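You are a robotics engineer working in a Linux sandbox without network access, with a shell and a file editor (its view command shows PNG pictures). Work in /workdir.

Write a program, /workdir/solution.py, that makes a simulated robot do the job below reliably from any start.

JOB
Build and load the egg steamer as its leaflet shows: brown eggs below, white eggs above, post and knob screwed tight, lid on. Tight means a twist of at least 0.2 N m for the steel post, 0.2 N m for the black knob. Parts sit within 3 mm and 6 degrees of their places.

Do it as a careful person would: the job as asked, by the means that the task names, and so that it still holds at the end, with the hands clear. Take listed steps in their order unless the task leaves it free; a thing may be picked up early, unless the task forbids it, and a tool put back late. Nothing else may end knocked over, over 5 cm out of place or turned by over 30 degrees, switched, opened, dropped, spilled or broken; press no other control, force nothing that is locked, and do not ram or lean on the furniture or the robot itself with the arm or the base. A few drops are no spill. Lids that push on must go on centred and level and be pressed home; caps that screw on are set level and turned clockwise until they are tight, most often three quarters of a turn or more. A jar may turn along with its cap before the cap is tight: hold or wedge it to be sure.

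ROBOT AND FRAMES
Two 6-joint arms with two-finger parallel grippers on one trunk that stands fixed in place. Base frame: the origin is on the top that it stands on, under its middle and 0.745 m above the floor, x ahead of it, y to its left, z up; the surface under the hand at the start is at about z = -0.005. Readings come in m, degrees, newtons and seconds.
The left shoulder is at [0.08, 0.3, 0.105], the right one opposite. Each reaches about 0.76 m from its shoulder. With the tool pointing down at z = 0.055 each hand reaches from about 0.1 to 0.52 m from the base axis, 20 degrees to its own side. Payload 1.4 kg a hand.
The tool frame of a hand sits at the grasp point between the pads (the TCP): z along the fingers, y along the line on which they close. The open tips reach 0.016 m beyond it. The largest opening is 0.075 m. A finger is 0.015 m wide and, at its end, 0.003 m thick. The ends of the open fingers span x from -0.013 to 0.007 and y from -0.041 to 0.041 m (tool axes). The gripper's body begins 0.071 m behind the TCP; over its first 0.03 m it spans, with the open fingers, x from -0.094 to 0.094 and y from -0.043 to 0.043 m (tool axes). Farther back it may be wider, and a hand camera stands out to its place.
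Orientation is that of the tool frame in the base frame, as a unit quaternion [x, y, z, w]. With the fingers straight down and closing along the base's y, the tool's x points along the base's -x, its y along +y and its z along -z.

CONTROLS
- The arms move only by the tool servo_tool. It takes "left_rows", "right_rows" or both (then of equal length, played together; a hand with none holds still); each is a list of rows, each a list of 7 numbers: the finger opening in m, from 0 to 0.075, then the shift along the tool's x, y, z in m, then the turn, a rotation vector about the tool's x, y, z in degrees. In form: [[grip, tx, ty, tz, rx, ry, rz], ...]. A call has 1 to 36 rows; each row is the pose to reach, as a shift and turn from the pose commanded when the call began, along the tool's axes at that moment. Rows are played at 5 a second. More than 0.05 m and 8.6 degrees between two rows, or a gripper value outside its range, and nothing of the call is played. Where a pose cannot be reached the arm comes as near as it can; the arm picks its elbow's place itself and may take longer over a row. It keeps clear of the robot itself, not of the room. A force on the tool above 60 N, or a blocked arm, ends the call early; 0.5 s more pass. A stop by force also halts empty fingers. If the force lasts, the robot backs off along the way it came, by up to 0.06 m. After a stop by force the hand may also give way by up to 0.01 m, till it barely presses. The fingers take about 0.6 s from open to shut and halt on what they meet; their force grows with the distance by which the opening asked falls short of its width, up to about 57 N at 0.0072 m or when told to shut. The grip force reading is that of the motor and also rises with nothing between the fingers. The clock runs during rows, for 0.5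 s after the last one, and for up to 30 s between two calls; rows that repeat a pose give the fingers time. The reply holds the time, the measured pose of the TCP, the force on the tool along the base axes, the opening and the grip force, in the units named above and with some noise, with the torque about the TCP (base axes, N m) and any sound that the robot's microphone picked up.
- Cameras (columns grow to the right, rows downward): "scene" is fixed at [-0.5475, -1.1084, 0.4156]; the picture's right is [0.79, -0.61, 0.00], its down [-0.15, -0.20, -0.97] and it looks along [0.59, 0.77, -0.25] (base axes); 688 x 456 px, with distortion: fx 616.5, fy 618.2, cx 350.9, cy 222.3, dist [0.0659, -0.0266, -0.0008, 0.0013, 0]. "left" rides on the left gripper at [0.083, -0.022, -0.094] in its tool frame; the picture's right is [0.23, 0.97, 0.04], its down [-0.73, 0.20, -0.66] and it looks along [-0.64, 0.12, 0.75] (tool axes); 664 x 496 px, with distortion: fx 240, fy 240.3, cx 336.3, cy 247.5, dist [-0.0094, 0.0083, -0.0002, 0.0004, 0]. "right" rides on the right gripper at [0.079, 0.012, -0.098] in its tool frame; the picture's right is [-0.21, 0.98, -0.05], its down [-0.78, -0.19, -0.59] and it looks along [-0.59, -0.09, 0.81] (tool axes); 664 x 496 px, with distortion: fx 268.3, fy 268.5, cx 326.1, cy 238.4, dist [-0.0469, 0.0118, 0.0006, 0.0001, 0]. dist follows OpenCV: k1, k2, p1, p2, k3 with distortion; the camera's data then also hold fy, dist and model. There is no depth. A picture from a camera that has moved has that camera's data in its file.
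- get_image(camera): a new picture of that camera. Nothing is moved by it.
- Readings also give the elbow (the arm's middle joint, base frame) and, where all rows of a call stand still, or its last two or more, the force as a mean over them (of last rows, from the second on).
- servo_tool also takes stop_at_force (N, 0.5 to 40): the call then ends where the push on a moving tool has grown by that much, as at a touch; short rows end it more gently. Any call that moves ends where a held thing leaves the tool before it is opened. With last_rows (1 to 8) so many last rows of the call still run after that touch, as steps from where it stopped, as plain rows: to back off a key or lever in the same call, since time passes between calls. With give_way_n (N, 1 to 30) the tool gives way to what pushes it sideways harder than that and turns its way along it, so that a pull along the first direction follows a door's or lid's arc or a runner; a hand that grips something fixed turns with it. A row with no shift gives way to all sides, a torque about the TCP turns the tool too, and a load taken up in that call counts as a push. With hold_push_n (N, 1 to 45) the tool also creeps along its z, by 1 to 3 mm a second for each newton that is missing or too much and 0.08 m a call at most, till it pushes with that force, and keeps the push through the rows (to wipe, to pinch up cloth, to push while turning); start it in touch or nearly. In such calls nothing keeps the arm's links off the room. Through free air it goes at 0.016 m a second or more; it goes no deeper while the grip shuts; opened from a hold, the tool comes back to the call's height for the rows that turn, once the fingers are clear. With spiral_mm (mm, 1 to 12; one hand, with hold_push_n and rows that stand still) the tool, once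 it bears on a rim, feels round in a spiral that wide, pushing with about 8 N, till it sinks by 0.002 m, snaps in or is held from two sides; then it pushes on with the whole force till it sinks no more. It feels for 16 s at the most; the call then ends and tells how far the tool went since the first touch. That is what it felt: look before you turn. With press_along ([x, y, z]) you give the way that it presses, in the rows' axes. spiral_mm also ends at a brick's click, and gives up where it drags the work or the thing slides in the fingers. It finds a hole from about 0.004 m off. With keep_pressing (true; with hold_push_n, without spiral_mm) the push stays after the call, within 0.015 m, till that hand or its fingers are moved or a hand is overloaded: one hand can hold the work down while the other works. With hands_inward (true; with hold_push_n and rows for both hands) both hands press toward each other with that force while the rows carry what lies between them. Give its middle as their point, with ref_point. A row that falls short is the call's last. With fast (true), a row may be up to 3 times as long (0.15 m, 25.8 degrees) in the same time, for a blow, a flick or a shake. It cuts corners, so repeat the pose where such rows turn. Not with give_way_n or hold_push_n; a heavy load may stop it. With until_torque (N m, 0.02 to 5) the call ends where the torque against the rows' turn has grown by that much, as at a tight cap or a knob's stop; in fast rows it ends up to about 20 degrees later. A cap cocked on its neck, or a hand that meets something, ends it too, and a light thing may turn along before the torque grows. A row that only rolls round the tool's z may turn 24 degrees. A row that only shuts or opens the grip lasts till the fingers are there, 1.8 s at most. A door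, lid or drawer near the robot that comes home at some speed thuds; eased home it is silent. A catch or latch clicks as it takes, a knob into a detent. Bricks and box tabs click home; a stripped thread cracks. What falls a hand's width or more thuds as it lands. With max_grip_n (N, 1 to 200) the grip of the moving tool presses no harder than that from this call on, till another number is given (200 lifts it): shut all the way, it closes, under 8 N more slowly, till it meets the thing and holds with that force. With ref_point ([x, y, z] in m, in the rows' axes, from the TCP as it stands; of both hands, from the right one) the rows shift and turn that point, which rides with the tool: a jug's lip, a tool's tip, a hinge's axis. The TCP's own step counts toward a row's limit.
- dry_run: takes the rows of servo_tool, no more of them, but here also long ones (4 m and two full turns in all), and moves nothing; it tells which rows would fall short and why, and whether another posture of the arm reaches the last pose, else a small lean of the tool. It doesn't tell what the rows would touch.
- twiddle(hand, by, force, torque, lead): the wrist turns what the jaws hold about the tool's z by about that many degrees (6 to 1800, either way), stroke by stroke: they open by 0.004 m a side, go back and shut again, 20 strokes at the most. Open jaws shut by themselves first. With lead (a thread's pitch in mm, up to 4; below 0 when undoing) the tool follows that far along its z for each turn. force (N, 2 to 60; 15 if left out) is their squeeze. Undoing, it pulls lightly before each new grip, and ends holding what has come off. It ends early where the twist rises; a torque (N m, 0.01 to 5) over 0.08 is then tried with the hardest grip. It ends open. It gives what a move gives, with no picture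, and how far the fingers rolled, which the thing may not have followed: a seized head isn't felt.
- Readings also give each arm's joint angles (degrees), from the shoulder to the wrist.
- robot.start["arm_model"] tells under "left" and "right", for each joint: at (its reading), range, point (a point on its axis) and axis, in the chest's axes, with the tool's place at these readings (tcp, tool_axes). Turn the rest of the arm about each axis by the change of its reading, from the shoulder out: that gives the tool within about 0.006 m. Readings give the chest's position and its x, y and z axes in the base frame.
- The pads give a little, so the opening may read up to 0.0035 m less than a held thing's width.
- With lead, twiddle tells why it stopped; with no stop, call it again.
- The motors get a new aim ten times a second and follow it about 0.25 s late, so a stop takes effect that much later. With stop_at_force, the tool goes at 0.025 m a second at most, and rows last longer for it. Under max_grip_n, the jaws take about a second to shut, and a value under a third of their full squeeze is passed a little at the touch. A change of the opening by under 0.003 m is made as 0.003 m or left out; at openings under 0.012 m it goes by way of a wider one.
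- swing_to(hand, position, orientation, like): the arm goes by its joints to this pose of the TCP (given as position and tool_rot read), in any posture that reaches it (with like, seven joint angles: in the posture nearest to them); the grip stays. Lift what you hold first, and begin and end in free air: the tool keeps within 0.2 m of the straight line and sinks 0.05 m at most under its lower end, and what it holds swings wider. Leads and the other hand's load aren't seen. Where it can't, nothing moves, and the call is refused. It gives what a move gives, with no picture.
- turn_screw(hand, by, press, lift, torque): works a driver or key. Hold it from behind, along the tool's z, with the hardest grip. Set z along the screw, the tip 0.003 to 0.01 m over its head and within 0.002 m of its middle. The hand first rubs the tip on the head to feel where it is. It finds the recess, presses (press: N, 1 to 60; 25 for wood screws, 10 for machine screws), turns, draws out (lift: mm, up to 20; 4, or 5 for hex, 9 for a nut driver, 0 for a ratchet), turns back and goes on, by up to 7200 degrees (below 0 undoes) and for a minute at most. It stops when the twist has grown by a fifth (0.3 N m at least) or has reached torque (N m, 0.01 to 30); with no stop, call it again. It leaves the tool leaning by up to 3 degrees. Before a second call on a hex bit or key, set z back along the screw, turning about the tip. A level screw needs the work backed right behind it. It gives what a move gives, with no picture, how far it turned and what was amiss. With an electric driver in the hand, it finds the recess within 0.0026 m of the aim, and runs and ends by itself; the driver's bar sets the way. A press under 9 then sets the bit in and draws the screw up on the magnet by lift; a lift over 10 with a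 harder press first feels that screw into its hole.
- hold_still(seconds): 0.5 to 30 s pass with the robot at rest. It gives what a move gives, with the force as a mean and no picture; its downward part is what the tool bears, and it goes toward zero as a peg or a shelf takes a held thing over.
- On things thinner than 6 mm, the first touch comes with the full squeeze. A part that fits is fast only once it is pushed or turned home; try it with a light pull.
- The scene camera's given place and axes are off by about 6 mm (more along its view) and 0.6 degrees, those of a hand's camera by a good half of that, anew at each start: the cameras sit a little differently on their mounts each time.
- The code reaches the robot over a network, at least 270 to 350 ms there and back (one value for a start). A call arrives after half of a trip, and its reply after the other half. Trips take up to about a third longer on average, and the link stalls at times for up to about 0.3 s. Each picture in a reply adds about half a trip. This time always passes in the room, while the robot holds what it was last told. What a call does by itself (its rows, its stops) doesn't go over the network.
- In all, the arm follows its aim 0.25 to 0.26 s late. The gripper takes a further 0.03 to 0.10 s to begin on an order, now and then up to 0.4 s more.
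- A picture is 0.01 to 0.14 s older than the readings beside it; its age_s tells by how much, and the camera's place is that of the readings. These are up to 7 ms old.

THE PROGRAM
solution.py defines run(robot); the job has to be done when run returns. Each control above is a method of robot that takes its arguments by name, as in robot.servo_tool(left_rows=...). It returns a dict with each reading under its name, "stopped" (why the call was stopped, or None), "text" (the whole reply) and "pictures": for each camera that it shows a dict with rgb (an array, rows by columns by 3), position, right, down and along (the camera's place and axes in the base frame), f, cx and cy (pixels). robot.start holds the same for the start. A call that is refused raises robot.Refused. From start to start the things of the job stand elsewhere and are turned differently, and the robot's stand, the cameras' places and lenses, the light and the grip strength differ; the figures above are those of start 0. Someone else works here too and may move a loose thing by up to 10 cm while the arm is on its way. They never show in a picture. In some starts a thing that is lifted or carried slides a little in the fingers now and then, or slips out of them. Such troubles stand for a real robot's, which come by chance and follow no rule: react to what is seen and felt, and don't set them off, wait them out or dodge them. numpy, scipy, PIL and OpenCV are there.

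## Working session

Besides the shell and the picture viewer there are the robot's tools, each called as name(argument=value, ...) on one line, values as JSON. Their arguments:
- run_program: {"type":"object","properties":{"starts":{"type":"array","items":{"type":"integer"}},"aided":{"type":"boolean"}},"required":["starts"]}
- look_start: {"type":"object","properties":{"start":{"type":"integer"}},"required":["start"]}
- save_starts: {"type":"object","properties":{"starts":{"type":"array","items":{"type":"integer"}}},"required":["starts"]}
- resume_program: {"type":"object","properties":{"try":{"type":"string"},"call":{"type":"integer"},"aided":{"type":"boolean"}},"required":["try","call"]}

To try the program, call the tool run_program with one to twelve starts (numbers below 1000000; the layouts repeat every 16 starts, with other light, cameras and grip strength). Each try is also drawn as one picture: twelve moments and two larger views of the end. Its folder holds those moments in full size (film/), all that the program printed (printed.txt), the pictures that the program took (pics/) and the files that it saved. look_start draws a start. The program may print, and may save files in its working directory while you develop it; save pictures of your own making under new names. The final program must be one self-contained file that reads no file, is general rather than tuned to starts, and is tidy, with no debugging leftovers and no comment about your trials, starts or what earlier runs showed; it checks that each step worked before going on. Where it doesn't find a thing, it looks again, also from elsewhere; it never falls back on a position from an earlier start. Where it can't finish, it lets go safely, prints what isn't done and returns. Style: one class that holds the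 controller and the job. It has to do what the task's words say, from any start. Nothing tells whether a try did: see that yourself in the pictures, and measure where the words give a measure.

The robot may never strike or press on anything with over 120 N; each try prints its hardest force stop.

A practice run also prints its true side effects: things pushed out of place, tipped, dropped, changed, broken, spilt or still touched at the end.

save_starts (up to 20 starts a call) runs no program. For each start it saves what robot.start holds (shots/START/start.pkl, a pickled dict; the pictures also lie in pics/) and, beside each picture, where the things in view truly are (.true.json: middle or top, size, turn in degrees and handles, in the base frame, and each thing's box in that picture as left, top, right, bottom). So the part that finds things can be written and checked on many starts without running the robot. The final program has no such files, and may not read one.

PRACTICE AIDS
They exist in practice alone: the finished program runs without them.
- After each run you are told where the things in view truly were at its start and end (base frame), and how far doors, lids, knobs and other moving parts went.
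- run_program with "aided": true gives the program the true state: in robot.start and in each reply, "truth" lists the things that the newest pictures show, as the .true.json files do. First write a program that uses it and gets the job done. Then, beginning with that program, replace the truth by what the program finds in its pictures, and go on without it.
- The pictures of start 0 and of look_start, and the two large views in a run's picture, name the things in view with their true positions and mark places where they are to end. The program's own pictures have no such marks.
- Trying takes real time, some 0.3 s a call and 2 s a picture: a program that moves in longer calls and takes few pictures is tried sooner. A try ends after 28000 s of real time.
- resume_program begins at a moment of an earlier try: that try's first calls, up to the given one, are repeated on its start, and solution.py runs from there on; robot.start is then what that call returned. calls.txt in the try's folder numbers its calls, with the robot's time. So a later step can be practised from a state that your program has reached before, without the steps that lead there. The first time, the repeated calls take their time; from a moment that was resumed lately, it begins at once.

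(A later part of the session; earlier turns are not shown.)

```bash
cd /workdir && cat src/e_find.py src/f_move.py
```

```text
    # ------------------------------------------------------------ finding the parts

    def new_thing(self, name, T, covariance):
        thing = SimpleNamespace(name=name, kind=name.split()[-1], key=next(self.serial), seat=None, doubts=0)
        self.put(thing, 'table', T, covariance)
        return thing

    def find_base(self, views):
        """Finds the red base with the arms' errors still unknown, and learns most of them from it."""
        guesses = []
        for view in views:
            camera = self.camera(view)
            maps, sizes = sky_maps(view, camera), np.arange(0.86, 1.25, 0.035)
            scores = np.array([table_scores(maps, camera[:3, 3] - Z * self.table, 'base', [pose()], size, TABLE_GRID)[0]
                               for size in sizes])
            for cell in peaks(scores.max(0), 2):
                M = inverse(camera) @ pose((*TABLE_GRID[cell], self.table))
                M[:3, 3] /= sizes[scores[:, cell[0], cell[1]].argmax()]
                wall = redness(colours_at(view, carry(M, ring(66, 28, 36)[:, :3])))
                if (wall > 0.2).sum() > 5:
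                    guesses.append((scores.max(0)[cell], view, M))
        base = None
        for score, view, M in sorted(guesses, key=lambda guess: -guess[0]):
            M[:3, 3] *= self.scale
            T = self.camera(view) @ M
            thing = base or self.new_thing('steamer base', pose((*T[:2, 3], self.table)), spread((30, 30, 0.05), 0.02))
            fit = self.measure(view, thing, pose(M[:3, 3], (inverse(self.camera(view)) @ self.where(thing))[:3, :3]))
            if fit and fit.support > 0.6 and fit.share > 0.5 and fit.strain < 30:
                fit.accept()
                base = thing
            elif base is None:
                self.drop_unknown(thing.key)
        if base:
            base.pose = base.pose @ about(Z, self.handle_turn(views, base))
            self.things.append(base)
        return base

    def handle_turn(self, views, base):
        """How far the base's red handles are turned from where they were thought to be."""
        band, red = carry(self.where(base), ring(81, 26, 360)[:, :3] * self.scale), np.zeros(360)
        for view in views:
            camera = self.camera(view)
            pixels = project(view, carry(inverse(camera), band))
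            eye = (inverse(self.where(base)) @ camera)[:3, 3] / self.scale
            far = 3 * ring(81, 26, 360)[:, :3] - 2 * eye
            shown = in_picture(view, pixels) & ~hidden(far, eye, [(0, 69, 0, 39)])
            red += shown * (np.clip(redness(sample(view.colour, pixels[None])[0]), 0.05, 0.25) - 0.12) / (eye @ eye)
        match = ndimage.gaussian_filter1d(ndimage.uniform_filter1d(red[:180] + red[180:], 25, mode='wrap'), 3, mode='wrap')
        return wrap((match.argmax() + 0.5) * DEG, np.pi) if match.max() > 0 else 0.0

    def score_table(self, views, kind, lying, spots):
        """Sums over the pictures how well a part fits at each spot; also gives its likeliest pose at a cell."""
        rests, total, layers = rest_poses(kind, lying), np.zeros(spots.shape[:2], np.float32), []
        for view in views:
            eye = view.mapped_from[:3, 3] - Z * self.table
            scores, choice = table_scores(view.maps, eye, kind, rests, self.scale, spots)
            scores *= np.minimum(1, 350 ** 2 / (((spots - eye[:2]) ** 2).sum(-1) + eye[2] ** 2))
            total += scores
            layers.append((scores, choice, eye))

        def pose_at(cell):
            _, choice, eye = max(layers, key=lambda layer: layer[0][cell])
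            rest = about(Z, bearing(spots[cell] - eye[:2])) @ rests[choice[cell]]
            return pose(np.r_[spots[cell], self.table] + rest[:3, 3] * self.scale, rest[:3, :3])

        return cv2.GaussianBlur(total, (0, 0), 0.8), pose_at

    def map_edges(self, views):
        for view in views:
            view.mapped_from = self.camera(view)
            view.maps = sky_maps(view, view.mapped_from)

    def follow(self, views, thing, most=6):
        """Measures a thing in the nearest pictures that show it. Gives how sure they are of it, from 0 to 1."""
        place, weights, supports = self.where(thing)[:3, 3], [], []
        ranges = [np.linalg.norm(self.camera(view)[:3, 3] - place) for view in views]
        for i in np.argsort(ranges):
            fit = self.measure(views[i], thing) if ranges[i] < 700 and len(weights) < most else None
            if fit and fit.share > 0.35:
                if fit.support > SUPPORT[thing.kind] and fit.strain < 25:
                    fit.accept()
                weights.append(fit.share ** 2 / fit.blur)
                supports.append(fit.support - 0.25 * (looks_like(views[i], fit.pose, fit.scale, thing.name) is False))
        best = np.argsort(-np.multiply(weights, np.power(supports, 3)))[:3]
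        weights, supports = np.array(weights)[best], np.array(supports)[best]
        return (weights @ supports + 0.2 * (SUPPORT[thing.kind] - 0.25)) / (weights.sum() + 0.2)

    def middle(self, thing):
        return carry(self.where(thing), Z * MIDDLE[thing.kind] * self.scale)

    def taken(self, spot):
        return any(np.linalg.norm(self.middle(other)[:2] - spot) < min(EXTENT[other.kind], 65) * self.scale + 6
                   for other in self.things if other.bearer == 'table')

    def seek(self, views, name, count=1, spots=TABLE_GRID):
        """Adds the best matches of a named part in these pictures to the known things, and gives them."""
        kind, trials, found = name.split()[-1], [], []
        for lying in (False, True)[:1 + (kind in MAY_LIE)]:
            scores, pose_at = self.score_table(views, kind, lying, spots)
            tried = 0
            for cell in peaks(scores, 50):
                if tried > count + 2 or self.taken(spots[cell]):
                    continue
                T = pose_at(cell)
                votes = [looks_like(view, inverse(view.mapped_from) @ T, self.scale, name) for view in views
                         if apart(view.mapped_from, T) < 600]
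                if votes.count(True) > 0.4 * votes.count(False):
                    before, tried = self.snapshot(), tried + 1
                    merit = self.follow(views, self.new_thing(name, T, resting_spread(kind, lying)), 4)
                    self.value, self.covariance = before
                    trials.append((merit + 0.05 * scores[cell] - 0.1 * (lying and kind == 'egg'), spots[cell], T, lying))
        note(name, *['%.2f%s' % (m, p.astype(int)) + 'L' * l for m, p, _, l in sorted(trials, key=lambda t: -t[0])])
        for merit, spot, T, lying in sorted(trials, key=lambda trial: -trial[0]):
            if merit > SUPPORT[kind] and len(found) < count and not self.taken(spot):
                found.append(self.new_thing(name, T, resting_spread(kind, lying)))
                self.follow(views, found[-1])
                self.things.append(found[-1])
        return found

    def named(self, name):
        return [thing for thing in self.things if thing.name == name]

    def seek_missing(self, views):
        for names in (('egg rack', 'glass collar', 'brown egg'), KIT):
            self.map_edges(views)
            for name in names:
                if len(self.named(name)) < KIT[name]:
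                    self.seek(views, name, KIT[name] - len(self.named(name)))
        return [name for name in KIT if len(self.named(name)) < KIT[name]]

    def map_clutter(self, views):
        """Gives every spot that shows neither bare table nor a part the height that something there may have."""
        floor = np.c_[TABLE_GRID.reshape(-1, 2), np.full(TABLE_GRID.size // 2, self.table)]
        bare, blue, seen = np.zeros((3, len(floor)))
        for view in views:
            camera = self.camera(view)
            points = carry(inverse(camera), floor)
            pixels = project(view, points)
            ranges = np.linalg.norm(points, axis=1)
            free = view.free.astype(np.uint8)
            for thing in self.things:
                hull = carry(inverse(camera) @ self.where(thing), HULLS[thing.kind] * self.scale * 1.04)
                if hull[:, 2].min() > 10:
                    cv2.fillConvexPoly(free, cv2.convexHull(project(view, hull).astype(np.int32)), 0)
            shown = np.flatnonzero(in_picture(SimpleNamespace(free=cv2.erode(free, np.ones((9, 9))) > 0), pixels)
                                   & (ranges < 750) & (points[:, 2] > 20))
            u, v = pixels[shown].round().astype(int).T
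            colours = np.log(view.colour[v, u] + 8)
            tints = colours - colours.mean(1, keepdims=True)
            plain = cv2.blur(view.rough, (5, 5))[v, u] < 1.6 * view.grain + 0.5
            near = plain & (floor[shown, 0] > 0) & (floor[shown, 0] < 500) & (np.abs(floor[shown, 1]) < 600)
            near &= tints[:, 2] - tints[:, 0] < 0.3
            if near.sum() > 1500:
                tints -= np.median(tints[near], 0)
                light = colours.mean(1) - np.median(colours[near].mean(1))
                weight = (300 / ranges[shown]) ** 4
                seen[shown] += weight
                bare[shown] += weight * (plain & (np.linalg.norm(tints, axis=1) < 0.09) & (np.abs(light) < 0.8))
                blue[shown] += weight * (tints[:, 2] - tints[:, 0] > 0.3)
        bare, blue, seen = ((votes > 0.35 * seen).reshape(TABLE_GRID.shape[:2]) for votes in (bare, blue, seen))
        ahead = TABLE_GRID[..., 0] > 480
        for thing in self.things:
            offsets, extent = TABLE_GRID - self.middle(thing)[:2], EXTENT[thing.kind] * self.scale + 12
            bare |= level(offsets) < extent
            ahead &= np.hypot(np.maximum(offsets[..., 0], 0), offsets[..., 1]) > extent
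        disc = cv2.getStructuringElement(cv2.MORPH_ELLIPSE, (9, 9))
        tray = cv2.dilate(cv2.morphologyEx(blue.astype(np.uint8), cv2.MORPH_CLOSE, disc, iterations=2), disc)
        tray = cv2.morphologyEx(tray, cv2.MORPH_OPEN, disc, iterations=4) > 0
        unknown = cv2.morphologyEx((~bare & ~tray).astype(np.uint8), cv2.MORPH_OPEN, disc)
        pots = np.minimum(7.5 * cv2.distanceTransform(unknown, cv2.DIST_L2, 3), 55)
        behind = np.maximum.accumulate(ahead & seen & ~bare & ~tray, 0)
        behind = ndimage.binary_opening(ndimage.binary_closing(behind, np.ones((1, 15))), np.ones((1, 50)))
        boards = 7 * np.cumsum(ndimage.binary_dilation(behind, np.ones((9, 9))) & ahead, 0)
        self.set_clutter(np.max([pots, 19 * tray, np.minimum(boards, 280)], 0))

    # ------------------------------------------------------------ moving

    def start_motion(self):
        self.aim, self.jaws = dict(self.q), dict(self.opening)
        self.ways, self.sag = ({hand: np.zeros(6) for hand in SIDE} for _ in range(2))
        self.random = np.random.default_rng(0)
        self.set_clutter(np.full(TABLE_GRID.shape[:2], 70.))

    def command(self, control, **arguments):
        self.take_reading(getattr(self.robot, control)(**arguments))
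        return self.reading

    def rest(self, hand):
        """Puts the command where the arm is, so that it is known again and presses on nothing."""
        self.aim[hand] = np.clip(self.q[hand] + self.sag[hand], JOINT_LOW, JOINT_HIGH)
        self.ways[hand], T = np.zeros(6), tool_at(hand, self.aim[hand])
        self.command('swing_to', hand=hand, position=(T[:3, 3] / 1000).tolist(),
                     orientation=Rotation.from_matrix(T[:3, :3]).as_quat().tolist())

    def play(self, hand, aims, **options):
        """Plays joint commands as rows."""
        steps = [self.aim[hand]]
        for aim in np.clip(aims, JOINT_LOW - DEG, JOINT_HIGH + DEG):
            move = untwist(inverse(tool_at(hand, steps[-1])) @ tool_at(hand, aim))
            count = 1 + int(max(np.linalg.norm(move[:3]) / 42, np.linalg.norm(move[3:]) / (8 * DEG)))
            steps += list(np.linspace(steps[-1], aim, count + 1)[1:])
        for part in np.array_split(steps[1:], 1 + len(steps) // 36):
            moves = [untwist(T) for T in inverse(tool_at(hand, self.aim[hand])) @ tool_at(hand, part)]
            rows = [np.r_[np.clip(self.jaws[hand], 0, 75) / 1000, m[:3] / 1000, m[3:] / DEG].tolist() for m in moves]
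            reply = self.command('servo_tool', **{hand + '_rows': rows}, **options)
            self.aim[hand] = part[-1]
            trouble = reply['stopped'] or next((key for key in reply if 'out of reach' in key), None)
            if trouble:
                self.rest(hand)
                raise RuntimeError(f'the {hand} arm was stopped: {trouble}')

    def trace(self, hand, path, push=0, **options):
        """Leads the joints through these readings, allowing for their friction and for a push downward in newtons."""
        aims, last = [], self.q[hand]
        for q, force in zip(path, np.broadcast_to(push, len(path))):
            moving = np.abs(q - last) > 0.5 * DEG
            self.ways[hand], last = np.where(moving, np.sign(q - last), self.ways[hand]), np.where(moving, q, last)
            aims.append(q + self.sag[hand] + self.ways[hand] * DRAG - force * jacobian(hand, q)[2] / STIFFNESS)
        self.play(hand, aims, **options)

    def glide(self, hand, T, step=8, push=0):
        """Moves the tool straight to a pose; gives how far it ends from there."""
        here = self.tool(hand)
        move = untwist(inverse(here) @ T)
        count = 1 + int(max(np.linalg.norm(move[:3]) / step, np.linalg.norm(move[3:]) / (4 * DEG)))
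        self.trace(hand, self.joints(hand, np.array([here @ twist(move * (i + 1) / count) for i in range(count)])), push)
        note('glide', self.tool(hand)[:3, 3] - T[:3, 3], 'dq', (self.q[hand] - self.joints(hand, T)) / DEG, 'F', self.reading[hand + '_contact_force'])
        return self.tool(hand)[:3, 3] - T[:3, 3]

    def approach(self, hand, T):
        """Comes down on a pose with a run-up of every joint, so that friction holds each back as it did last time."""
        q, run_up = self.joints(hand, T), RUN_UP.copy()
        J = jacobian(hand, q)[:2]
        run_up[3:5] = np.clip(np.linalg.solve(J[:, 3:5], -J @ run_up), -4 * DEG, 4 * DEG)
        self.trace(hand, q + np.outer([1, 1, 0.65, 0.3, 0], run_up))
        note('approach', self.tool(hand)[:3, 3] - T[:3, 3], 'dq', (self.q[hand] - q) / DEG, 'sag', self.sag[hand] / DEG, 'F', self.reading[hand + '_contact_force'])
        return self.tool(hand)[:3, 3] - T[:3, 3]

    def settle(self, hand, T, within=0.6):
        """Brings the tool to a pose in free air and learns how far the joints fall short there."""
        for _ in range(5):
            miss = self.approach(hand, T)
            self.sag[hand] = np.clip(self.sag[hand] + 0.85 * (self.joints(hand, T) - self.q[hand]), -2.5 * DEG, 2.5 * DEG)
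            if level(miss) < within and abs(miss[2]) < 2 * within:
                break

    def set_jaws(self, hand, opening, force=200):
        self.jaws[hand] = opening
        self.play(hand, [self.aim[hand]] * 3, max_grip_n=force)

    def travel(self, hand, goal):
        self.trace(hand, [*self.find_path(hand, goal), goal])

    def park(self, hand):
        if np.abs(self.q[hand] - posture(hand, *PARKED)).max() > 5 * DEG:
            self.travel(hand, posture(hand, *PARKED))
```

```bash
cd /workdir && cat src/g_plan.py
```

```text
    # ------------------------------------------------------------ keeping clear

    def set_clutter(self, heights):
        self.clutter = heights
        filled = heights[::2, ::2, None] > 3 + 6 * np.arange(52)
        self.clutter_gaps = 6 * ndimage.distance_transform_edt(~filled) - 6 * ndimage.distance_transform_edt(filled)

    def clutter_gap(self, points):
        cells = (points - np.r_[TABLE_GRID[0, 0], self.table + 3]) / 6
        return ndimage.map_coordinates(self.clutter_gaps, np.moveaxis(cells, -1, 0), order=1, mode='nearest')

    def held(self, hand):
        return next((thing for thing in self.things if thing.bearer == hand), None)

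    def body(self, hand, q, opening, load=None):
        """Centres and radii of balls that fill a hand, its load and its forearm, for each posture."""
        balls = gripper_balls(opening, self.mount[hand][:3, 3])
        if load:
            hull = carry(inverse(self.tool(hand)) @ self.where(load), HULLS[load.kind] * self.scale)
            balls = np.vstack([balls, np.c_[hull, np.ones(len(hull))]])
        _, elbow, first, second = np.moveaxis(arm_points(hand, q), 1, 0)
        motor = second - 45 * (about(Z, q[:, 0]) @ about(Y, q[:, 1:4].sum(1)))[:, :3, 0]
        arm = np.stack([motor] + [first + share * (elbow - first) for share in (0, 0.25, 0.5, 0.75, 1)], 1)
        return (np.concatenate([carry(self.tool(hand, q), balls[:, :3]), arm], 1),
                np.r_[balls[:, 3], 38, 38, 36, 36, 40, 50])

    def gap_to(self, things, points):
        gaps = np.full(points.shape[:-1], 99.)
        for thing in things:
            near = (np.abs(points - self.middle(thing)) < EXTENT[thing.kind] * self.scale + 55).all(-1)
            local = carry(inverse(self.where(thing)), points[near]) / self.scale
            gaps[near] = np.minimum(gaps[near], part_gap(thing.kind, local) * self.scale)
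        return gaps

    def robot_gap(self, hand, q, points, other_q):
        """Distance to the mast, the pedestals, the arm's own upper arm and the other arm."""
        other_tool = tool_at(OTHER[hand], other_q)
        chain = np.vstack([arm_points(OTHER[hand], other_q), carry(other_tool, np.array([[-25, 0, -40], [45, 0, -95]]))])
        rods = [(0 * Z, 35 * Z, 62), (0 * Z, 500 * Z - 60 * X, 32)] + list(zip(chain, chain[1:], (50, 65, 65, 70, 55)))
        rods += [(shoulder - 90 * Z, shoulder, 40) for shoulder in SHOULDER.values()]
        gaps = np.min([rod_gap(points, *rod) for rod in rods], 0)
        own = arm_points(hand, q)[:, None]
        gaps[:, :-6] = np.minimum(gaps[:, :-6], rod_gap(points[:, :-6], own[..., 0, :], own[..., 1, :], 46))
        x, y, z = np.moveaxis(points, -1, 0)
        return np.minimum(gaps, box_gap(np.abs(x - 58) - 46, np.abs(np.abs(y) - 300) - 110, z - self.table - 6))

    def room(self, hand, q, floor):
        """How much room an open hand and its arm have in each posture, also over a level floor."""
        points, radii = self.body(hand, q, 75)
        return (np.min([self.gap_to(self.things, points), self.clutter_gap(points), points[..., 2] - self.table - floor,
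                        self.robot_gap(hand, q, points, posture(OTHER[hand], *PARKED))], 0) - radii).min(1)

    def standoff(self, hand, tool, distance):
        """A posture up to this far back and up from a tool pose."""
        backs = pose(np.outer(np.linspace(distance, 0, 6), unit(Z - tool[:3, 2])))
        q = np.clip(self.joints(hand, backs @ tool), JOINT_LOW, JOINT_HIGH)
        room = self.room(hand, q, 0)
        return q[np.argmax(room >= min(room[-1], 20))]

    def find_path(self, hand, goal):
        """A smooth path of the joints that keeps its distance from everything, or as much of it as its ends allow."""
        start, load = self.q[hand], self.held(hand)
        others = [thing for thing in self.things if thing is not load]

        def path(bows, count=44):
            s = np.linspace(0, 1, count)[:, None]
            return start + (goal - start) * s * s * (3 - 2 * s) + np.sin(np.pi * s * [1, 2, 3]) @ bows

        def rate(bows):
            q = path(bows)
            points, radii = self.body(hand, q, max(self.opening[hand], self.jaws[hand]), load)
            hard = np.min([self.gap_to(others, points), points[..., 2] - self.table,
                           self.robot_gap(hand, q, points, self.q[OTHER[hand]])], 0)
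            gaps = np.array([hard, self.clutter_gap(points), points[..., 2] - self.table - HEADROOM]) - radii
            ends = [gaps[:, [end]] - 2 + np.multiply.outer([0.25, 0.25, 0.5], np.linalg.norm(points - points[end], axis=2))
                    for end in (0, -1)]
            wanted = np.minimum(np.min(ends, 0), 26)
            crowding = (np.maximum(wanted - gaps, 0).max(2) ** 2).sum(1) @ [1, 0.3, 0.1]
            safe = (gaps[0] > np.minimum(gaps[0, [0, -1]].min(0) - 2.5, 0.35 * wanted[0])).all()
            beyond = np.maximum(min(2, *leeway(q[[0, -1]])) - leeway(q), 0)
            length = np.linalg.norm(np.diff(points[:, [0, -5]], axis=0), axis=2).sum() + 60 * np.abs(np.diff(q, axis=0)).sum()
            return length + crowding + 30 * beyond.sum(), safe and beyond.max() < 1, crowding < 50

        lifts = [np.outer([1, skew, 0.25], [0, -lift, -lift * share, 0, 0, 0]) * DEG
                 for lift in (4, 9, 16, 28) for share in (0, 1) for skew in (-0.4, 0, 0.4)] + [np.zeros((3, 6))]
        (cost, safe, roomy), bows = min(((rate(bows), bows) for bows in lifts), key=lambda trial: trial[0][0])
        for attempt in range(500):
            if safe and (roomy or attempt > 120):
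                break
            nudge = np.outer(self.random.normal(size=3), self.random.normal(size=6) * [1, 1, 1, 2, 2, 2])
            trial = bows + nudge * (self.random.random(6) < 0.5) * self.random.choice([0.7, 2, 6]) * DEG
            rating = rate(trial)
            if rating[0] < cost:
                (cost, safe, roomy), bows = rating, trial
        note('path', attempt, cost, safe, roomy)
        if not safe:
            raise RuntimeError(f'the {hand} arm has no free way')
        q = path(bows, 200)
        moves = np.hypot(np.linalg.norm(np.diff(tool_at(hand, q)[:, :3, 3], axis=0), axis=1) / 24,
                         np.linalg.norm(np.diff(q, axis=0), axis=1) / (9 * DEG))
        marks = np.r_[0, np.cumsum(moves)]
        eased = marks[-1] * (1 - np.cos(np.linspace(0, np.pi, 4 + int(marks[-1]))[1:])) / 2
        return np.array([np.interp(eased, marks, joint) for joint in q.T]).T

    # ------------------------------------------------------------ choosing grasps

    def rate_poses(self, hand, tools, thing, T, opening, lift):
        """How awkward tool poses are at a thing that is at pose T, with the way straight up; infinite if impossible."""
        q = self.joints(hand, raised(tools[:, None], np.array([0, 0.4, 1]) * lift))
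        room, costs = leeway(q).min(1), np.full(len(tools), np.inf)
        able = room > 1
        if not able.any():
            return costs
        q = q[able].reshape(-1, 6)
        points, radii = self.body(hand, q, opening)
        back = np.abs(carry(inverse(self.tool(hand, q[0])), points[0])[:, 2] - 12)
        others = [other for other in self.things if other is not thing and other.bearer not in list(SIDE)]
        floor = np.minimum(points[..., 2] - self.table, self.gap_to([o for o in others if o.kind == 'rack'], points))
        own = part_gap(thing.kind, carry(inverse(T), points[::3]).reshape(-1, 3) / self.scale) * self.scale
        floor[::3] = np.minimum(floor[::3], own.reshape(-1, len(radii)))
        around = np.minimum(self.gap_to([o for o in others if o.kind != 'rack'], points),
                            self.robot_gap(hand, q, points, posture(OTHER[hand], *PARKED)))
        shares = np.array([(floor - radii) / np.clip(0.2 * back - 1, 0.5, 14), (around - radii) / np.minimum(7 + 0.1 * back, 18),
                           (self.clutter_gap(points) - radii) / np.minimum(7 + 0.1 * back, 18)])
        crowding = np.clip(1 - shares.reshape(3, able.sum(), -1).min(2), 0, None)
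        costs[able] = np.where(crowding[:2].max(0) < 0.85, 10 * (crowding[:2] ** 2).sum(0) + 4 * np.log1p(crowding[2] ** 2)
                               + 4 * np.exp(-room[able] / 5), np.inf)
        return costs

    def jaw_gap(self, thing, share=1.0):
        grip = HOLDS[thing.kind]
        return min(75, grip.width * self.scale + share * grip.spare)

    def grasps(self, hand, thing, T):
        """The best grasp, as cost and tool pose, for each lean of the tool against the thing's axis."""
        grip, lying = HOLDS[thing.kind], tilt(T) > 20 * DEG
        squared = T @ about(Z, bearing(T[2]))
        leaning = pose(grip.points[:, None] * self.scale) @ about(Y, -LEANS) @ FINGERS_DOWN @ pose(-grip.depth * Z)
        tools = squared @ about(Z, YAWS) @ leaning.reshape(-1, 1, 4, 4)
        askew = np.abs(tools[..., 2, 1])
        tried = (tools[..., 2, 2] < -0.4) & (askew < (0.45 if thing.kind == 'egg' else 0.15))
        costs = np.full(tried.shape, np.inf)
        costs[tried] = self.rate_poses(hand, tools[tried], thing, T, self.jaw_gap(thing), self.hover(thing, T))
        costs += 6 * askew * lying + 2 * (1 + tools[..., 2, 2])
        return [(row.min(), poses[row.argmin()]) for row, poses in zip(costs, tools) if np.isfinite(row.min())]

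    def hover(self, thing, T):
        return HOLDS[thing.kind].hover * self.scale * (0.6 if thing.kind == 'post' and tilt(T) > 1 else 1)

    def placing(self, hand, thing, grasp, seat):
        """The best way, as cost and the thing's pose, to bring it to a seat with this grasp (tool in thing's frame)."""
        T = self.frame(seat.bearer) @ seat.pose
        turns = seat.turns if tilt(T) < 1 else bearing(T[2]) - bearing(grasp[:3, 1]) + np.array([-90, 90]) * DEG
        poses = T @ about(Z, turns)
        costs = self.rate_poses(hand, poses @ grasp, thing, T, self.jaw_gap(thing, 0.45), seat.lift)
        return costs.min(), poses[costs.argmin()]

    def plan(self, thing, T, seat):
        """The best way to take a thing at pose T to a seat in one go."""
        best = SimpleNamespace(cost=np.inf, thing=thing, seat=seat)
        options = [(cost, hand, tool) for hand in SIDE for cost, tool in self.grasps(hand, thing, T)]
        for cost, hand, tool in sorted(options, key=lambda option: option[0]):
            grasp = inverse(T) @ tool
            if cost < best.cost and tilt(grasp @ FINGERS_DOWN) < HOLDS[thing.kind].lean * DEG:
                cost += self.placing(hand, thing, grasp, seat)[0]
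                if cost < best.cost:
                    best = SimpleNamespace(cost=cost, thing=thing, seat=seat, hand=hand, grasp=grasp)
        return best

    def seat(self, kind, bearer, T, turns=YAWS):
        """A place for a part: its pose at scale 1 on the table or another part, and how it may be turned there."""
        return SimpleNamespace(bearer=bearer, pose=pose(T[:3, 3] * self.scale, T[:3, :3]), turns=turns,
                               lift=(25 if bearer == 'table' else HOLDS[kind].entry) * self.scale)

    def free_seats(self, thing):
        """Bare places on the table, in random order, where a thing can stand or lie."""
        spots = np.c_[self.random.uniform([120, -480], [480, 480], (600, 2)), np.full(600, self.table + 8)]
        others = [other for other in self.things if other is not thing]
        room = np.min([self.clutter_gap(spots), *(level(spots - shoulder) - 120 for shoulder in SHOULDER.values()),
                       *(level(spots - self.middle(other)) - EXTENT[other.kind] * self.scale for other in others)], 0)
        room -= EXTENT[thing.kind] * self.scale
        for spot in spots[room > np.clip(np.sort(room)[-25], 10, 35)]:
            lying = thing.kind in ('post', 'egg') and tilt(self.where(thing)) > 1 and self.random.random() < 0.7
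            yield self.seat(thing.kind, 'table', pose(spot * [1, 1, 0] / self.scale)
                            @ self.random.choice(rest_poses(thing.kind, lying)))

    def plan_relay(self, plan):
        """The first leg of a way to a plan's seat with a stop on the table, if that beats the plan."""
        thing, best = plan.thing, plan
        for tried, stop in enumerate(itertools.islice(self.free_seats(thing), 60)):
            onward = self.plan(thing, self.frame('table') @ stop.pose, plan.seat).cost + 4
            if onward < best.cost:
                leg = self.plan(thing, self.where(thing), stop)
                leg.cost += onward
                best = leg if leg.cost < best.cost else best
            if best.cost < 6 + 0.3 * tried:
                break
        return best

    def choose(self, things, seats):
        """Shares the seats out among the things and gives the plan to begin with."""
        plans = [[self.plan(thing, self.where(thing), seat) for seat in seats] for thing in things]
        pairs = zip(*linear_sum_assignment([[min(plan.cost, 40) for plan in row] for row in plans]))
        plan = min((plans[i][j] for i, j in pairs), key=lambda plan: plan.cost)
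        return plan if plan.cost < 9 else self.plan_relay(plan)

    def plan_stroke(self, thing, height):
        """The hand, first grasp and span of the best clockwise stroke on a screw that is gripped at this height."""
        T, strokes = self.where(thing), [(np.inf, None, None, 0)]
        for hand, lean in itertools.product(SIDE, (0, 8, -8, 16, -16, 28, -28, 42)):
            grasps = pose(Z * height) @ about(Z, -YAWS) @ about(Y, -lean * DEG) @ FINGERS_DOWN @ pose(-10 * Z)
            costs = self.rate_poses(hand, T @ grasps, thing, T, self.jaw_gap(thing), 22) + abs(lean) / 12
            wrist = self.joints(hand, T @ grasps)[:, 5]
            for first, count in itertools.product(range(len(YAWS)), range(5, 16, 2)):
                run = (first + np.arange(count)) % len(YAWS)
                if np.abs(np.diff(wrist[run])).max() < 1:
                    strokes.append((costs[run].max() + 30 / count, hand, grasps[first], YAWS[count - 1]))
        return min(strokes, key=lambda stroke: stroke[0])[1:]
```

```bash
cd /workdir && cat src/h_handle.py src/i_job.py
```

```text
    # ------------------------------------------------------------ looking round

    def survey(self):
        views = []
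        for hand in SIDE:
            for *figures, self.jaws[hand] in SURVEY:
                self.travel(hand, posture(hand, *figures))
                views.append(self.view(hand))
            self.park(hand)
            own = views[-len(SURVEY):]
            self.sight_fingers([view for view in own if view.opening > 70])
            self.sight_fingers([view for view in own if view.opening < 5])
            for view in own:
                view.free = gripper_mask(view, self.lens_mount(hand), view.opening)
        self.base = self.find_base(views)
        if not self.base:
            raise RuntimeError('the steamer base is nowhere to be seen')
        self.seek_missing(views)
        self.map_clutter(views)
        for name, count in KIT.items():
            while len(self.named(name)) < count and self.search(name, SEARCH_SPOTS):
                pass

    def vantage(self, spot, radius, earlier, low):
        """Pictures the area about a spot from where a hand sees it well, and otherwise than earlier views did."""
        area, options = spot + np.vstack([ring(radius * share, 0, 8)[:, :3] for share in (0.3, 1)]), []
        for hand in SIDE:
            inward, lens = -SIDE[hand] * bearing(spot - SHOULDER[hand]) / DEG, self.first_views[hand]
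            q = posture(hand, *self.random.uniform([inward - 40, 170, 70, -90, -15], [inward + 40, 520, 270, 90, 70], (1500, 5)).T)
            q = q[leeway(q) > 4]
            cameras, lens.free = self.tool(hand, q) @ self.lens_mount(hand), gripper_mask(lens, self.lens_mount(hand), 75)
            seen, sights = carry(inverse(cameras), area), cameras[:, :3, 3] - spot
            merits = (in_picture(lens, project(lens, seen)) & (seen[..., 2] > 20)).mean(1) ** 2
            merits *= (self.room(hand, q, 30 if low else HEADROOM) > 26) / (np.linalg.norm(sights, axis=1) + 60)
            merits *= level(unit(sights)) ** (2 * low)
            for view in earlier:
                merits *= np.minimum(0.1 + np.linalg.norm(unit(sights) - unit(view.given[:3, 3] - spot), axis=1), 0.8)
            options.append((merits.max(), hand, q[merits.argmax()]))
        merit, hand, q = max(options, key=lambda option: option[0])
        if merit > 0:
            self.park(OTHER[hand])
            self.jaws[hand] = 75
            self.travel(hand, q)
        return self.view(hand)

    def look_about(self, spot, radius, count, low=False):
        views = []
        for _ in range(count):
            views.append(self.vantage(spot, radius, views, low))
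        return views

    def search(self, name, spots):
        """Looks for one more part of this name about each spot in turn."""
        for spot in np.array(spots, float):
            views = self.look_about(spot, 120, 2 if len(spots) > 1 else 3)
            self.map_edges(views)
            for thing in self.seek(views, name, 1, grid_about(spot[0] + [-190, 190], spot[1] + [-190, 190])):
                under = level(TABLE_GRID - self.middle(thing)[:2]) < EXTENT[thing.kind] * self.scale + 12
                self.set_clutter(np.where(under, np.minimum(self.clutter, 19 * (thing.kind == 'egg')), self.clutter))
                return thing
        return None

    def relocate(self, thing):
        """Looks for a thing that is not where it was. If it shows nowhere near, it is kept as an obstacle."""
        note('RELOCATE', thing.name, self.middle(thing), thing.doubts)
        self.things.remove(thing)
        found = self.search(thing.name, [self.middle(thing) * [1, 1, 0]])
        if found:
            found.doubts = thing.doubts + (apart(self.where(found), self.where(thing)) < 10)
            self.drop_unknown(thing.key)
        else:
            thing.doubts += 1
            self.things.append(thing)
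        return found

    def sight(self, view, thing):
        """Updates a thing, which may have slid, from a picture. Tells if it is there, or None if that doesn't show."""
        before, best, top, verdict, root = self.snapshot(), None, SUPPORT[thing.kind], False, thing
        while not isinstance(root.bearer, str):
            root = root.bearer
        for slide, handicap in ((0.3, 0), (2.5, 0.04), (8, 0.1)):
            freedom = resting_spread(root.kind, tilt(root.pose) > 0.3) if root.bearer == 'table' else spread(4, 4)
            self.loosen(root.key, freedom * (slide / 4) ** 2)
            fit = self.measure(view, thing)
            if fit is None or fit.share < 0.5 or fit.support - handicap > SUPPORT[thing.kind] - 0.2:
                verdict = None
            if fit is None or fit.share < 0.25:
                break
            note(' sight', thing.name, slide, fit.support, fit.share, fit.strain)
            if fit.support - handicap > top and fit.strain < 25:
                best, top = (fit, self.snapshot()), fit.support - handicap
            if top > 0.88 or (root is not thing and slide > 1):
                break
        self.value, self.covariance = best[1] if best else before
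        if best:
            best[0].accept()
        return True if best else verdict

    def look(self, hand, *things):
        self.latest = self.view(hand)
        return [self.sight(self.latest, thing) for thing in things]

    def steamer(self):
        """The large parts of the steamer as far as it is built."""
        return [self.base] + [thing for thing in self.things if thing.seat and thing.kind in ('rack', 'collar')]

    def rethink(self, views, thing, guesses):
        """Puts a thing at that guess of pose and covariance which the pictures bear out best, and tells how well."""
        merits = []
        for guess in guesses:
            before = self.snapshot()
            self.put(thing, thing.bearer, *guess)
            merits.append(self.follow(views, thing))
            self.value, self.covariance = before
        note('rethink', thing.name, np.array(merits))
        self.put(thing, thing.bearer, *guesses[np.argmax(merits)])
        return self.follow(views, thing)

    def find_stance(self, views, egg):
        """Finds whether an egg stands or lies, and where its tip points."""
        place = self.where(egg)[:3, 3]
        self.rethink(views, egg, [(pose(place, rest[:3, :3]), resting_spread('egg', lying))
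                                  for lying in (False, True) for rest in rest_poses('egg', lying)])

    # ------------------------------------------------------------ handling

    def inspect(self, hand, thing):
        """Looks at a thing and its neighbours and finds those again that have gone. Tells if all was in place."""
        near = [other for other in self.things if other.bearer == 'table' and other not in (thing, self.base)
                and not other.doubts and apart(self.where(other), self.where(thing)) < 220]
        shown = self.look(hand, thing, *near)
        gone = [other for other, there in zip([thing] + near, shown) if there is False]
        for other in gone:
            if not self.relocate(other) and other is thing:
                self.things.remove(thing)
        return not gone

    def grips(self, hand, thing):
        return -4.5 < self.opening[hand] - HOLDS[thing.kind].width * self.scale < 3 and self.opening[hand] > 0.4

    def pick(self, plan):
        """Closes in on a thing, looking on the way, and lifts it. Tells if it is in the hand."""
        hand, thing, planned = plan.hand, plan.thing, self.where(plan.thing)
        grip, hover, views = HOLDS[thing.kind], self.hover(thing, planned), []
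        note('PICK', thing.name, hand, plan.cost, 'lean', tilt(plan.grasp @ FINGERS_DOWN) / DEG, 'RELAY' * (plan.seat.bearer == 'table'))
        self.park(OTHER[hand])
        self.jaws[hand] = self.jaw_gap(thing)
        for rise in (70, 0):
            self.travel(hand, self.standoff(hand, raised(self.where(thing) @ plan.grasp, hover), rise))
            if not self.inspect(hand, thing):
                return False
            views.append(self.latest)
            if thing.kind == 'egg' and thing.bearer == 'table' and not rise:
                self.find_stance(views, thing)
                thing.pose = thing.pose @ about(Z, untwist(inverse(self.where(thing)) @ planned)[5])
            if apart(self.where(thing), planned) > 6 or tilt(inverse(planned) @ self.where(thing)) > 10 * DEG:
                return False
        self.glide(hand, raised(self.where(thing) @ plan.grasp, 20))
        self.settle(hand, raised(self.where(thing) @ plan.grasp, 6), 1)
        self.look(hand, thing)
        self.approach(hand, self.where(thing) @ plan.grasp)
        self.set_jaws(hand, 0, grip.force)
        note('gripped', self.opening[hand], grip.width * self.scale, self.reading[hand + '_grip_force'])
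        tool, T = self.tool(hand), self.where(thing)
        if not self.grips(hand, thing):
            self.set_jaws(hand, self.jaw_gap(thing))
            self.glide(hand, raised(tool, hover))
            return False
        off_centre = carry(inverse(tool) @ T @ plan.grasp, grip.depth * Z)[1]
        self.put(thing, hand, pose(-off_centre * tool[:3, 1]) @ T, spread((0.7, 0.3, 0.7), 1.5), 8 * Z)
        self.glide(hand, raised(tool, hover))
        self.look(hand, thing)
        return True

    def tool_for(self, plan, height):
        """The tool pose that holds a plan's thing at this height over its seat."""
        if not self.grips(plan.hand, plan.thing):
            raise RuntimeError(f'the {plan.thing.name} has slipped out of the fingers')
        goal = raised(self.frame(plan.seat.bearer) @ plan.pose, height)
        return goal @ inverse(self.where(plan.thing)) @ self.tool(plan.hand)

    def bring_over(self, plan):
        hand, thing, seat = plan.hand, plan.thing, plan.seat
        cost, T = self.placing(hand, thing, inverse(self.where(thing)) @ self.tool(hand), seat)
        if not np.isfinite(cost):
            cost, T = self.placing(hand, thing, plan.grasp, seat)
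        plan.pose = inverse(self.frame(seat.bearer)) @ T
        self.travel(hand, self.joints(hand, self.tool_for(plan, seat.lift)))
        self.look(hand, thing, *self.steamer())

    def lower(self, plan, height):
        """Brings a thing down to a height just over its seat and lines it up there by sight."""
        self.glide(plan.hand, self.tool_for(plan, min(height + 16, plan.seat.lift)))
        self.settle(plan.hand, self.tool_for(plan, height + 1), 1)
        self.look(plan.hand, plan.thing, *self.steamer())
        self.settle(plan.hand, self.tool_for(plan, height))

    def release(self, plan):
        hand, thing = plan.hand, plan.thing
        T = self.where(thing)
        self.set_jaws(hand, self.jaw_gap(thing, 0.45))
        self.put(thing, plan.seat.bearer, T, spread(1.5, 2))
        self.glide(hand, raised(self.tool(hand), self.hover(thing, T)))

    def set_down(self, plan):
        """Stands or lays a thing on a bare seat."""
        self.lower(plan, 5)
        self.approach(plan.hand, self.tool_for(plan, -1.5))
        self.release(plan)

    def fetch(self, name, seats):
        """Brings a part of this name over one of the seats, by way of the table if need be."""
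        for _ in range(10):
            loose = [thing for thing in self.named(name) if not thing.seat]
            loose = [thing for thing in loose if thing.bearer != 'table'] or loose or [self.search(name, SEARCH_SPOTS)]
            if not loose[0]:
                raise RuntimeError(f'no {name} is to be seen')
            plan = self.choose(loose, seats)
            if not np.isfinite(plan.cost):
                self.relocate(plan.thing)
                raise RuntimeError(f'neither hand can take the {name}')
            if self.pick(plan):
                self.bring_over(plan)
                if plan.seat.bearer != 'table':
                    return plan
                self.put_aside(plan)
        raise RuntimeError(f'the {name} could not be picked up')

    def put_aside(self, plan):
        self.set_down(plan)
        self.put(plan.thing, 'table', self.frame('table') @ plan.pose, resting_spread(plan.thing.kind, tilt(plan.pose) > 1))

    def thread_on(self, plan, top, depth=4):
        """Pecks a part onto a stud or rim whose top it meets this high over its seat, till it sinks in."""
        self.lower(plan, top + 3)
        lead = np.zeros(3)
        for peck in range(24):
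            spot = 0.45 * np.sqrt(max(0, peck - 1)) * turn(Z * 2.4 * peck)[:, 0]
            miss = self.approach(plan.hand, pose(spot + lead) @ self.tool_for(plan, top - depth))
            if miss[2] < depth / 2:
                note('PECKS', plan.thing.name, peck + 1)
                return
            lead = np.clip(lead - 0.6 * (miss + lead), -2.5, 2.5) * [1, 1, 0]
        raise RuntimeError(f'the {plan.thing.name} does not go on')

    # ------------------------------------------------------------ the steps of the leaflet

    def seated(self, name):
        return sorted((thing for thing in self.named(name) if thing.seat), key=lambda thing: self.where(thing)[2, 3])

    def check_seat(self, plan, shift, degrees):
        """Looks whether a thing that was let go sits this near to its seat."""
        thing, goal = plan.thing, plan.pose
        shown = self.look(plan.hand, *self.steamer(), thing)[-1]
        off = inverse(self.frame(plan.seat.bearer) @ goal) @ self.where(thing)
        note('SEAT', thing.name, shown, off[:3, 3], tilt(off) / DEG)
        if shown is False or np.linalg.norm(off[:3, 3]) > shift or tilt(off) > degrees * DEG:
            raise RuntimeError(f'the {thing.name} does not sit in its place')
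        thing.seat = plan.seat
        self.pin(thing)

    def pin(self, thing):
        """Notes that a seated thing is at its seat, within the play that it has there."""
        seat = self.frame(thing.bearer) @ thing.seat.pose
        heading = bearing((inverse(seat) @ self.where(thing))[:3, 0])
        self.put(thing, thing.bearer, seat @ about(Z, heading), spread((0.3, 0.3, 0.5), (0.2, 0.2, 3)))

    def fit_rack(self, tier):
        lower = self.seated('egg rack')
        heading = bearing((inverse(self.where(self.base)) @ self.where(lower[0]))[:3, 0]) if lower else 30 * DEG
        turns = heading + np.arange(0, 360, 120 if lower else 60) * DEG
        plan = self.fetch('egg rack', [self.seat('rack', self.base, pose(Z * SEAT_HEIGHTS[tier]), turns)])
        self.thread_on(plan, (STUD + 14.5) * self.scale)
        self.glide(plan.hand, self.tool_for(plan, -2), step=5)
        self.release(plan)
        self.check_seat(plan, 2.5, 2.5)

    def start_screw(self, name):
        kind = name.split()[-1]
        plan = self.fetch(name, [self.seat(kind, self.base, pose(Z * SEAT_HEIGHTS[kind]))])
        self.thread_on(plan, STUD * self.scale)
        self.glide(plan.hand, self.tool_for(plan, 1), step=3)
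        note('ONSTUD', (inverse(self.where(self.base) @ plan.pose) @ self.where(plan.thing))[:3, 3])
        self.release(plan)
        self.put(plan.thing, self.base, raised(self.where(self.base) @ plan.pose, 3), spread((0.2, 0.2, 2), 0.2))
        self.check_seat(plan, 7, 3)

    def roll(self, hand, tool, axis, start, end, push=0):
        """Swings the tool clockwise about a plumb axis from one angle to another. Gives the torque against it."""
        angles = np.linspace(start, end, 3 + int(abs(end - start) / (13 * DEG)))[1:]
        self.trace(hand, self.joints(hand, swung(tool, axis, -angles)), push)
        return self.reading[hand + '_ft_torque'][2]

    def screw(self, thing, height, snug):
        """Turns a screw stroke by stroke till it is tight or takes no more torque. Gives the torque reached."""
        hand, grasp, span = self.plan_stroke(thing, height * self.scale)
        if hand is None:
            raise RuntimeError(f'neither hand can turn the {thing.name}')
        note('STROKE', hand, span / DEG, tilt(grasp @ FINGERS_DOWN) / DEG)
        self.park(OTHER[hand])
        self.jaws[hand] = self.jaw_gap(thing)
        self.travel(hand, self.joints(hand, raised(self.where(thing) @ grasp, 22)))
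        self.look(hand, *self.steamer())
        tool, axis, marks = self.where(thing) @ grasp, self.where(thing)[:3, 3], np.linspace(0, span / 2, 6)
        self.settle(hand, raised(tool, 6), 1.5)
        idle = np.mean([self.roll(hand, raised(tool, 4), axis, *ends) for ends in zip(marks, marks[1:])])
        note('IDLE', idle)
        angle, torques = marks[-1], []
        for _ in range(int(6 * 360 * DEG / span)):
            self.roll(hand, raised(tool, 4), axis, angle, 0)
            self.settle(hand, tool, 1)
            self.set_jaws(hand, 0)
            if self.opening[hand] < 12:
                raise RuntimeError(f'the {thing.name} is not between the fingers')
            note('SHUT', self.opening[hand], self.reading[hand + '_grip_force'])
            angle, done = 0, False
            while angle < span - DEG and not done:
                start, angle = angle, min(span, angle + (5 if snug else 21) * DEG)
                torques.append(self.roll(hand, tool, axis, start, angle, 12 if snug else 6) - idle)
                note('ROLL', angle / DEG, torques[-1], self.reading[hand + '_contact_force'], screw_truth(self, thing))
                snug = max(torques[-3:]) > 0.1
                torques = torques if snug else []
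                done = sum(np.greater(torques, 1.5 * TIGHT)) > 1 or len(torques) > 13
            self.set_jaws(hand, self.jaw_gap(thing))
            if done:
                self.glide(hand, raised(self.tool(hand), 22))
                return sorted(torques)[-2]
        raise RuntimeError(f'the {thing.name} turns without getting tight')

    def tighten(self, name, *heights):
        """Screws a part home, gripping it at each of these heights till one gives ample torque."""
        thing, torque = self.seated(name)[0], 0
        for height in heights:
            if torque < 1.5 * TIGHT:
                torque = max(torque, self.screw(thing, height, torque > 0))
        note('TIGHT', name, torque)
        if torque < 1.15 * TIGHT:
            raise RuntimeError(f'the {name} took only {torque:.2f} N m')

    def find_holes(self):
        """Finds how the base and the top rack are turned, since they may have gone round with a screw."""
        rack = self.seated('egg rack')[-1]
        views = self.look_about(self.middle(rack), 80, 2)
        turned = self.where(self.base) @ about(Z, self.handle_turn(views, self.base))
        self.put(self.base, 'table', turned, resting_spread('base', False, 2))
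        self.follow(views, self.base)
        guesses = [(self.where(rack) @ rest, spread(0.3, (0.2, 0.2, 5))) for rest in rest_poses('rack', False)]
        if self.rethink(views, rack, guesses) < SUPPORT['rack']:
            raise RuntimeError("the rack's holes are not to be seen")

    def load_egg(self, name):
        rack = self.seated('egg rack')[-1]
        holes = [pose(HOLE_CIRCLE * turn(Z * third)[:, 0] + Z * SEAT_HEIGHTS['egg']) for third in np.arange(3) * 120 * DEG]
        seats = [seat for seat in (self.seat('egg', rack, hole) for hole in holes)
                 if all(apart(seat.pose, egg.seat.pose) > 20 for egg in self.seated(name))]
        plan = self.fetch(name, seats)
        self.set_down(plan)
        self.check_seat(plan, 5, 15)

    def level_eggs(self, name):
        """Looks at a rack's eggs from the sides and sets those anew that lean."""
        rack = self.seated('egg rack')[-1]
        eggs = self.seated(name)
        for egg in eggs:
            self.put(egg, rack, self.where(egg), spread(0.7, (8, 8, 0.1)))
        for view in self.look_about(self.middle(rack) + 18 * Z, 55, 4, low=True):
            self.sight(view, rack)
            for egg in eggs:
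                self.sight(view, egg)
                note('LEAN', self.where(egg)[:2, 2] / DEG, tilt(self.where(egg)) / DEG, true_of(self, egg))
            note(show_view(self, view))

    def fit_glass(self, name):
        kind = name.split()[-1]
        bearer = (self.seated('glass collar') or [self.base])[0]
        plan = self.fetch(name, [self.seat(kind, bearer, pose(Z * SEAT_HEIGHTS[kind]))])
        self.thread_on(plan, SKIRT * self.scale, 7)
        self.release(plan)
        self.check_seat(plan, 2.5, 1.5)

    # ------------------------------------------------------------ the job

    def free_hand(self, hand):
        """Sets down what a hand holds, or looks for what it has lost, and draws it back."""
        thing = self.held(hand)
        if thing and self.grips(hand, thing):
            self.glide(hand, raised(self.tool(hand), HOLDS[thing.kind].entry * (apart(self.where(thing), self.where(self.base)) < 60)))
            grasp = inverse(self.where(thing)) @ self.tool(hand)
            seats = [(self.placing(hand, thing, grasp, seat)[0], seat) for seat in self.free_seats(thing)]
            plan = SimpleNamespace(hand=hand, thing=thing, grasp=grasp, seat=min(seats, key=lambda pair: pair[0])[1])
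            self.bring_over(plan)
            self.put_aside(plan)
            return
        self.set_jaws(hand, min(75, self.opening[hand] + 12))
        if thing:
            self.put(thing, 'table', pose((*self.middle(thing)[:2], self.table)), resting_spread(thing.kind, False))
        self.travel(hand, self.standoff(hand, self.tool(hand), 50))
        if thing and not self.relocate(thing):
            self.things.remove(thing)

    def steps(self):
        return [('finding the parts', self.survey),
                ('the lower rack', self.fit_rack, 'lower rack'),
                ('setting the post on its stud', self.start_screw, 'steel post'),
                ('tightening the post', self.tighten, 'steel post', 34, 2),
                ("finding the lower rack's holes", self.find_holes),
                *[(f'brown egg {number}', self.load_egg, 'brown egg') for number in (1, 2, 3)],
                ('setting the brown eggs upright', self.level_eggs, 'brown egg'),
                ('the collar', self.fit_glass, 'glass collar'),
                ('the upper rack', self.fit_rack, 'upper rack'),
                ('setting the knob on the post', self.start_screw, 'black knob'),
                ('tightening the knob', self.tighten, 'black knob', 12, 7),
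                ("finding the upper rack's holes", self.find_holes),
                *[(f'white egg {number}', self.load_egg, 'white egg') for number in (1, 2, 3)],
                ('setting the white eggs upright', self.level_eggs, 'white egg'),
                ('the lid', self.fit_glass, 'glass lid')]
```

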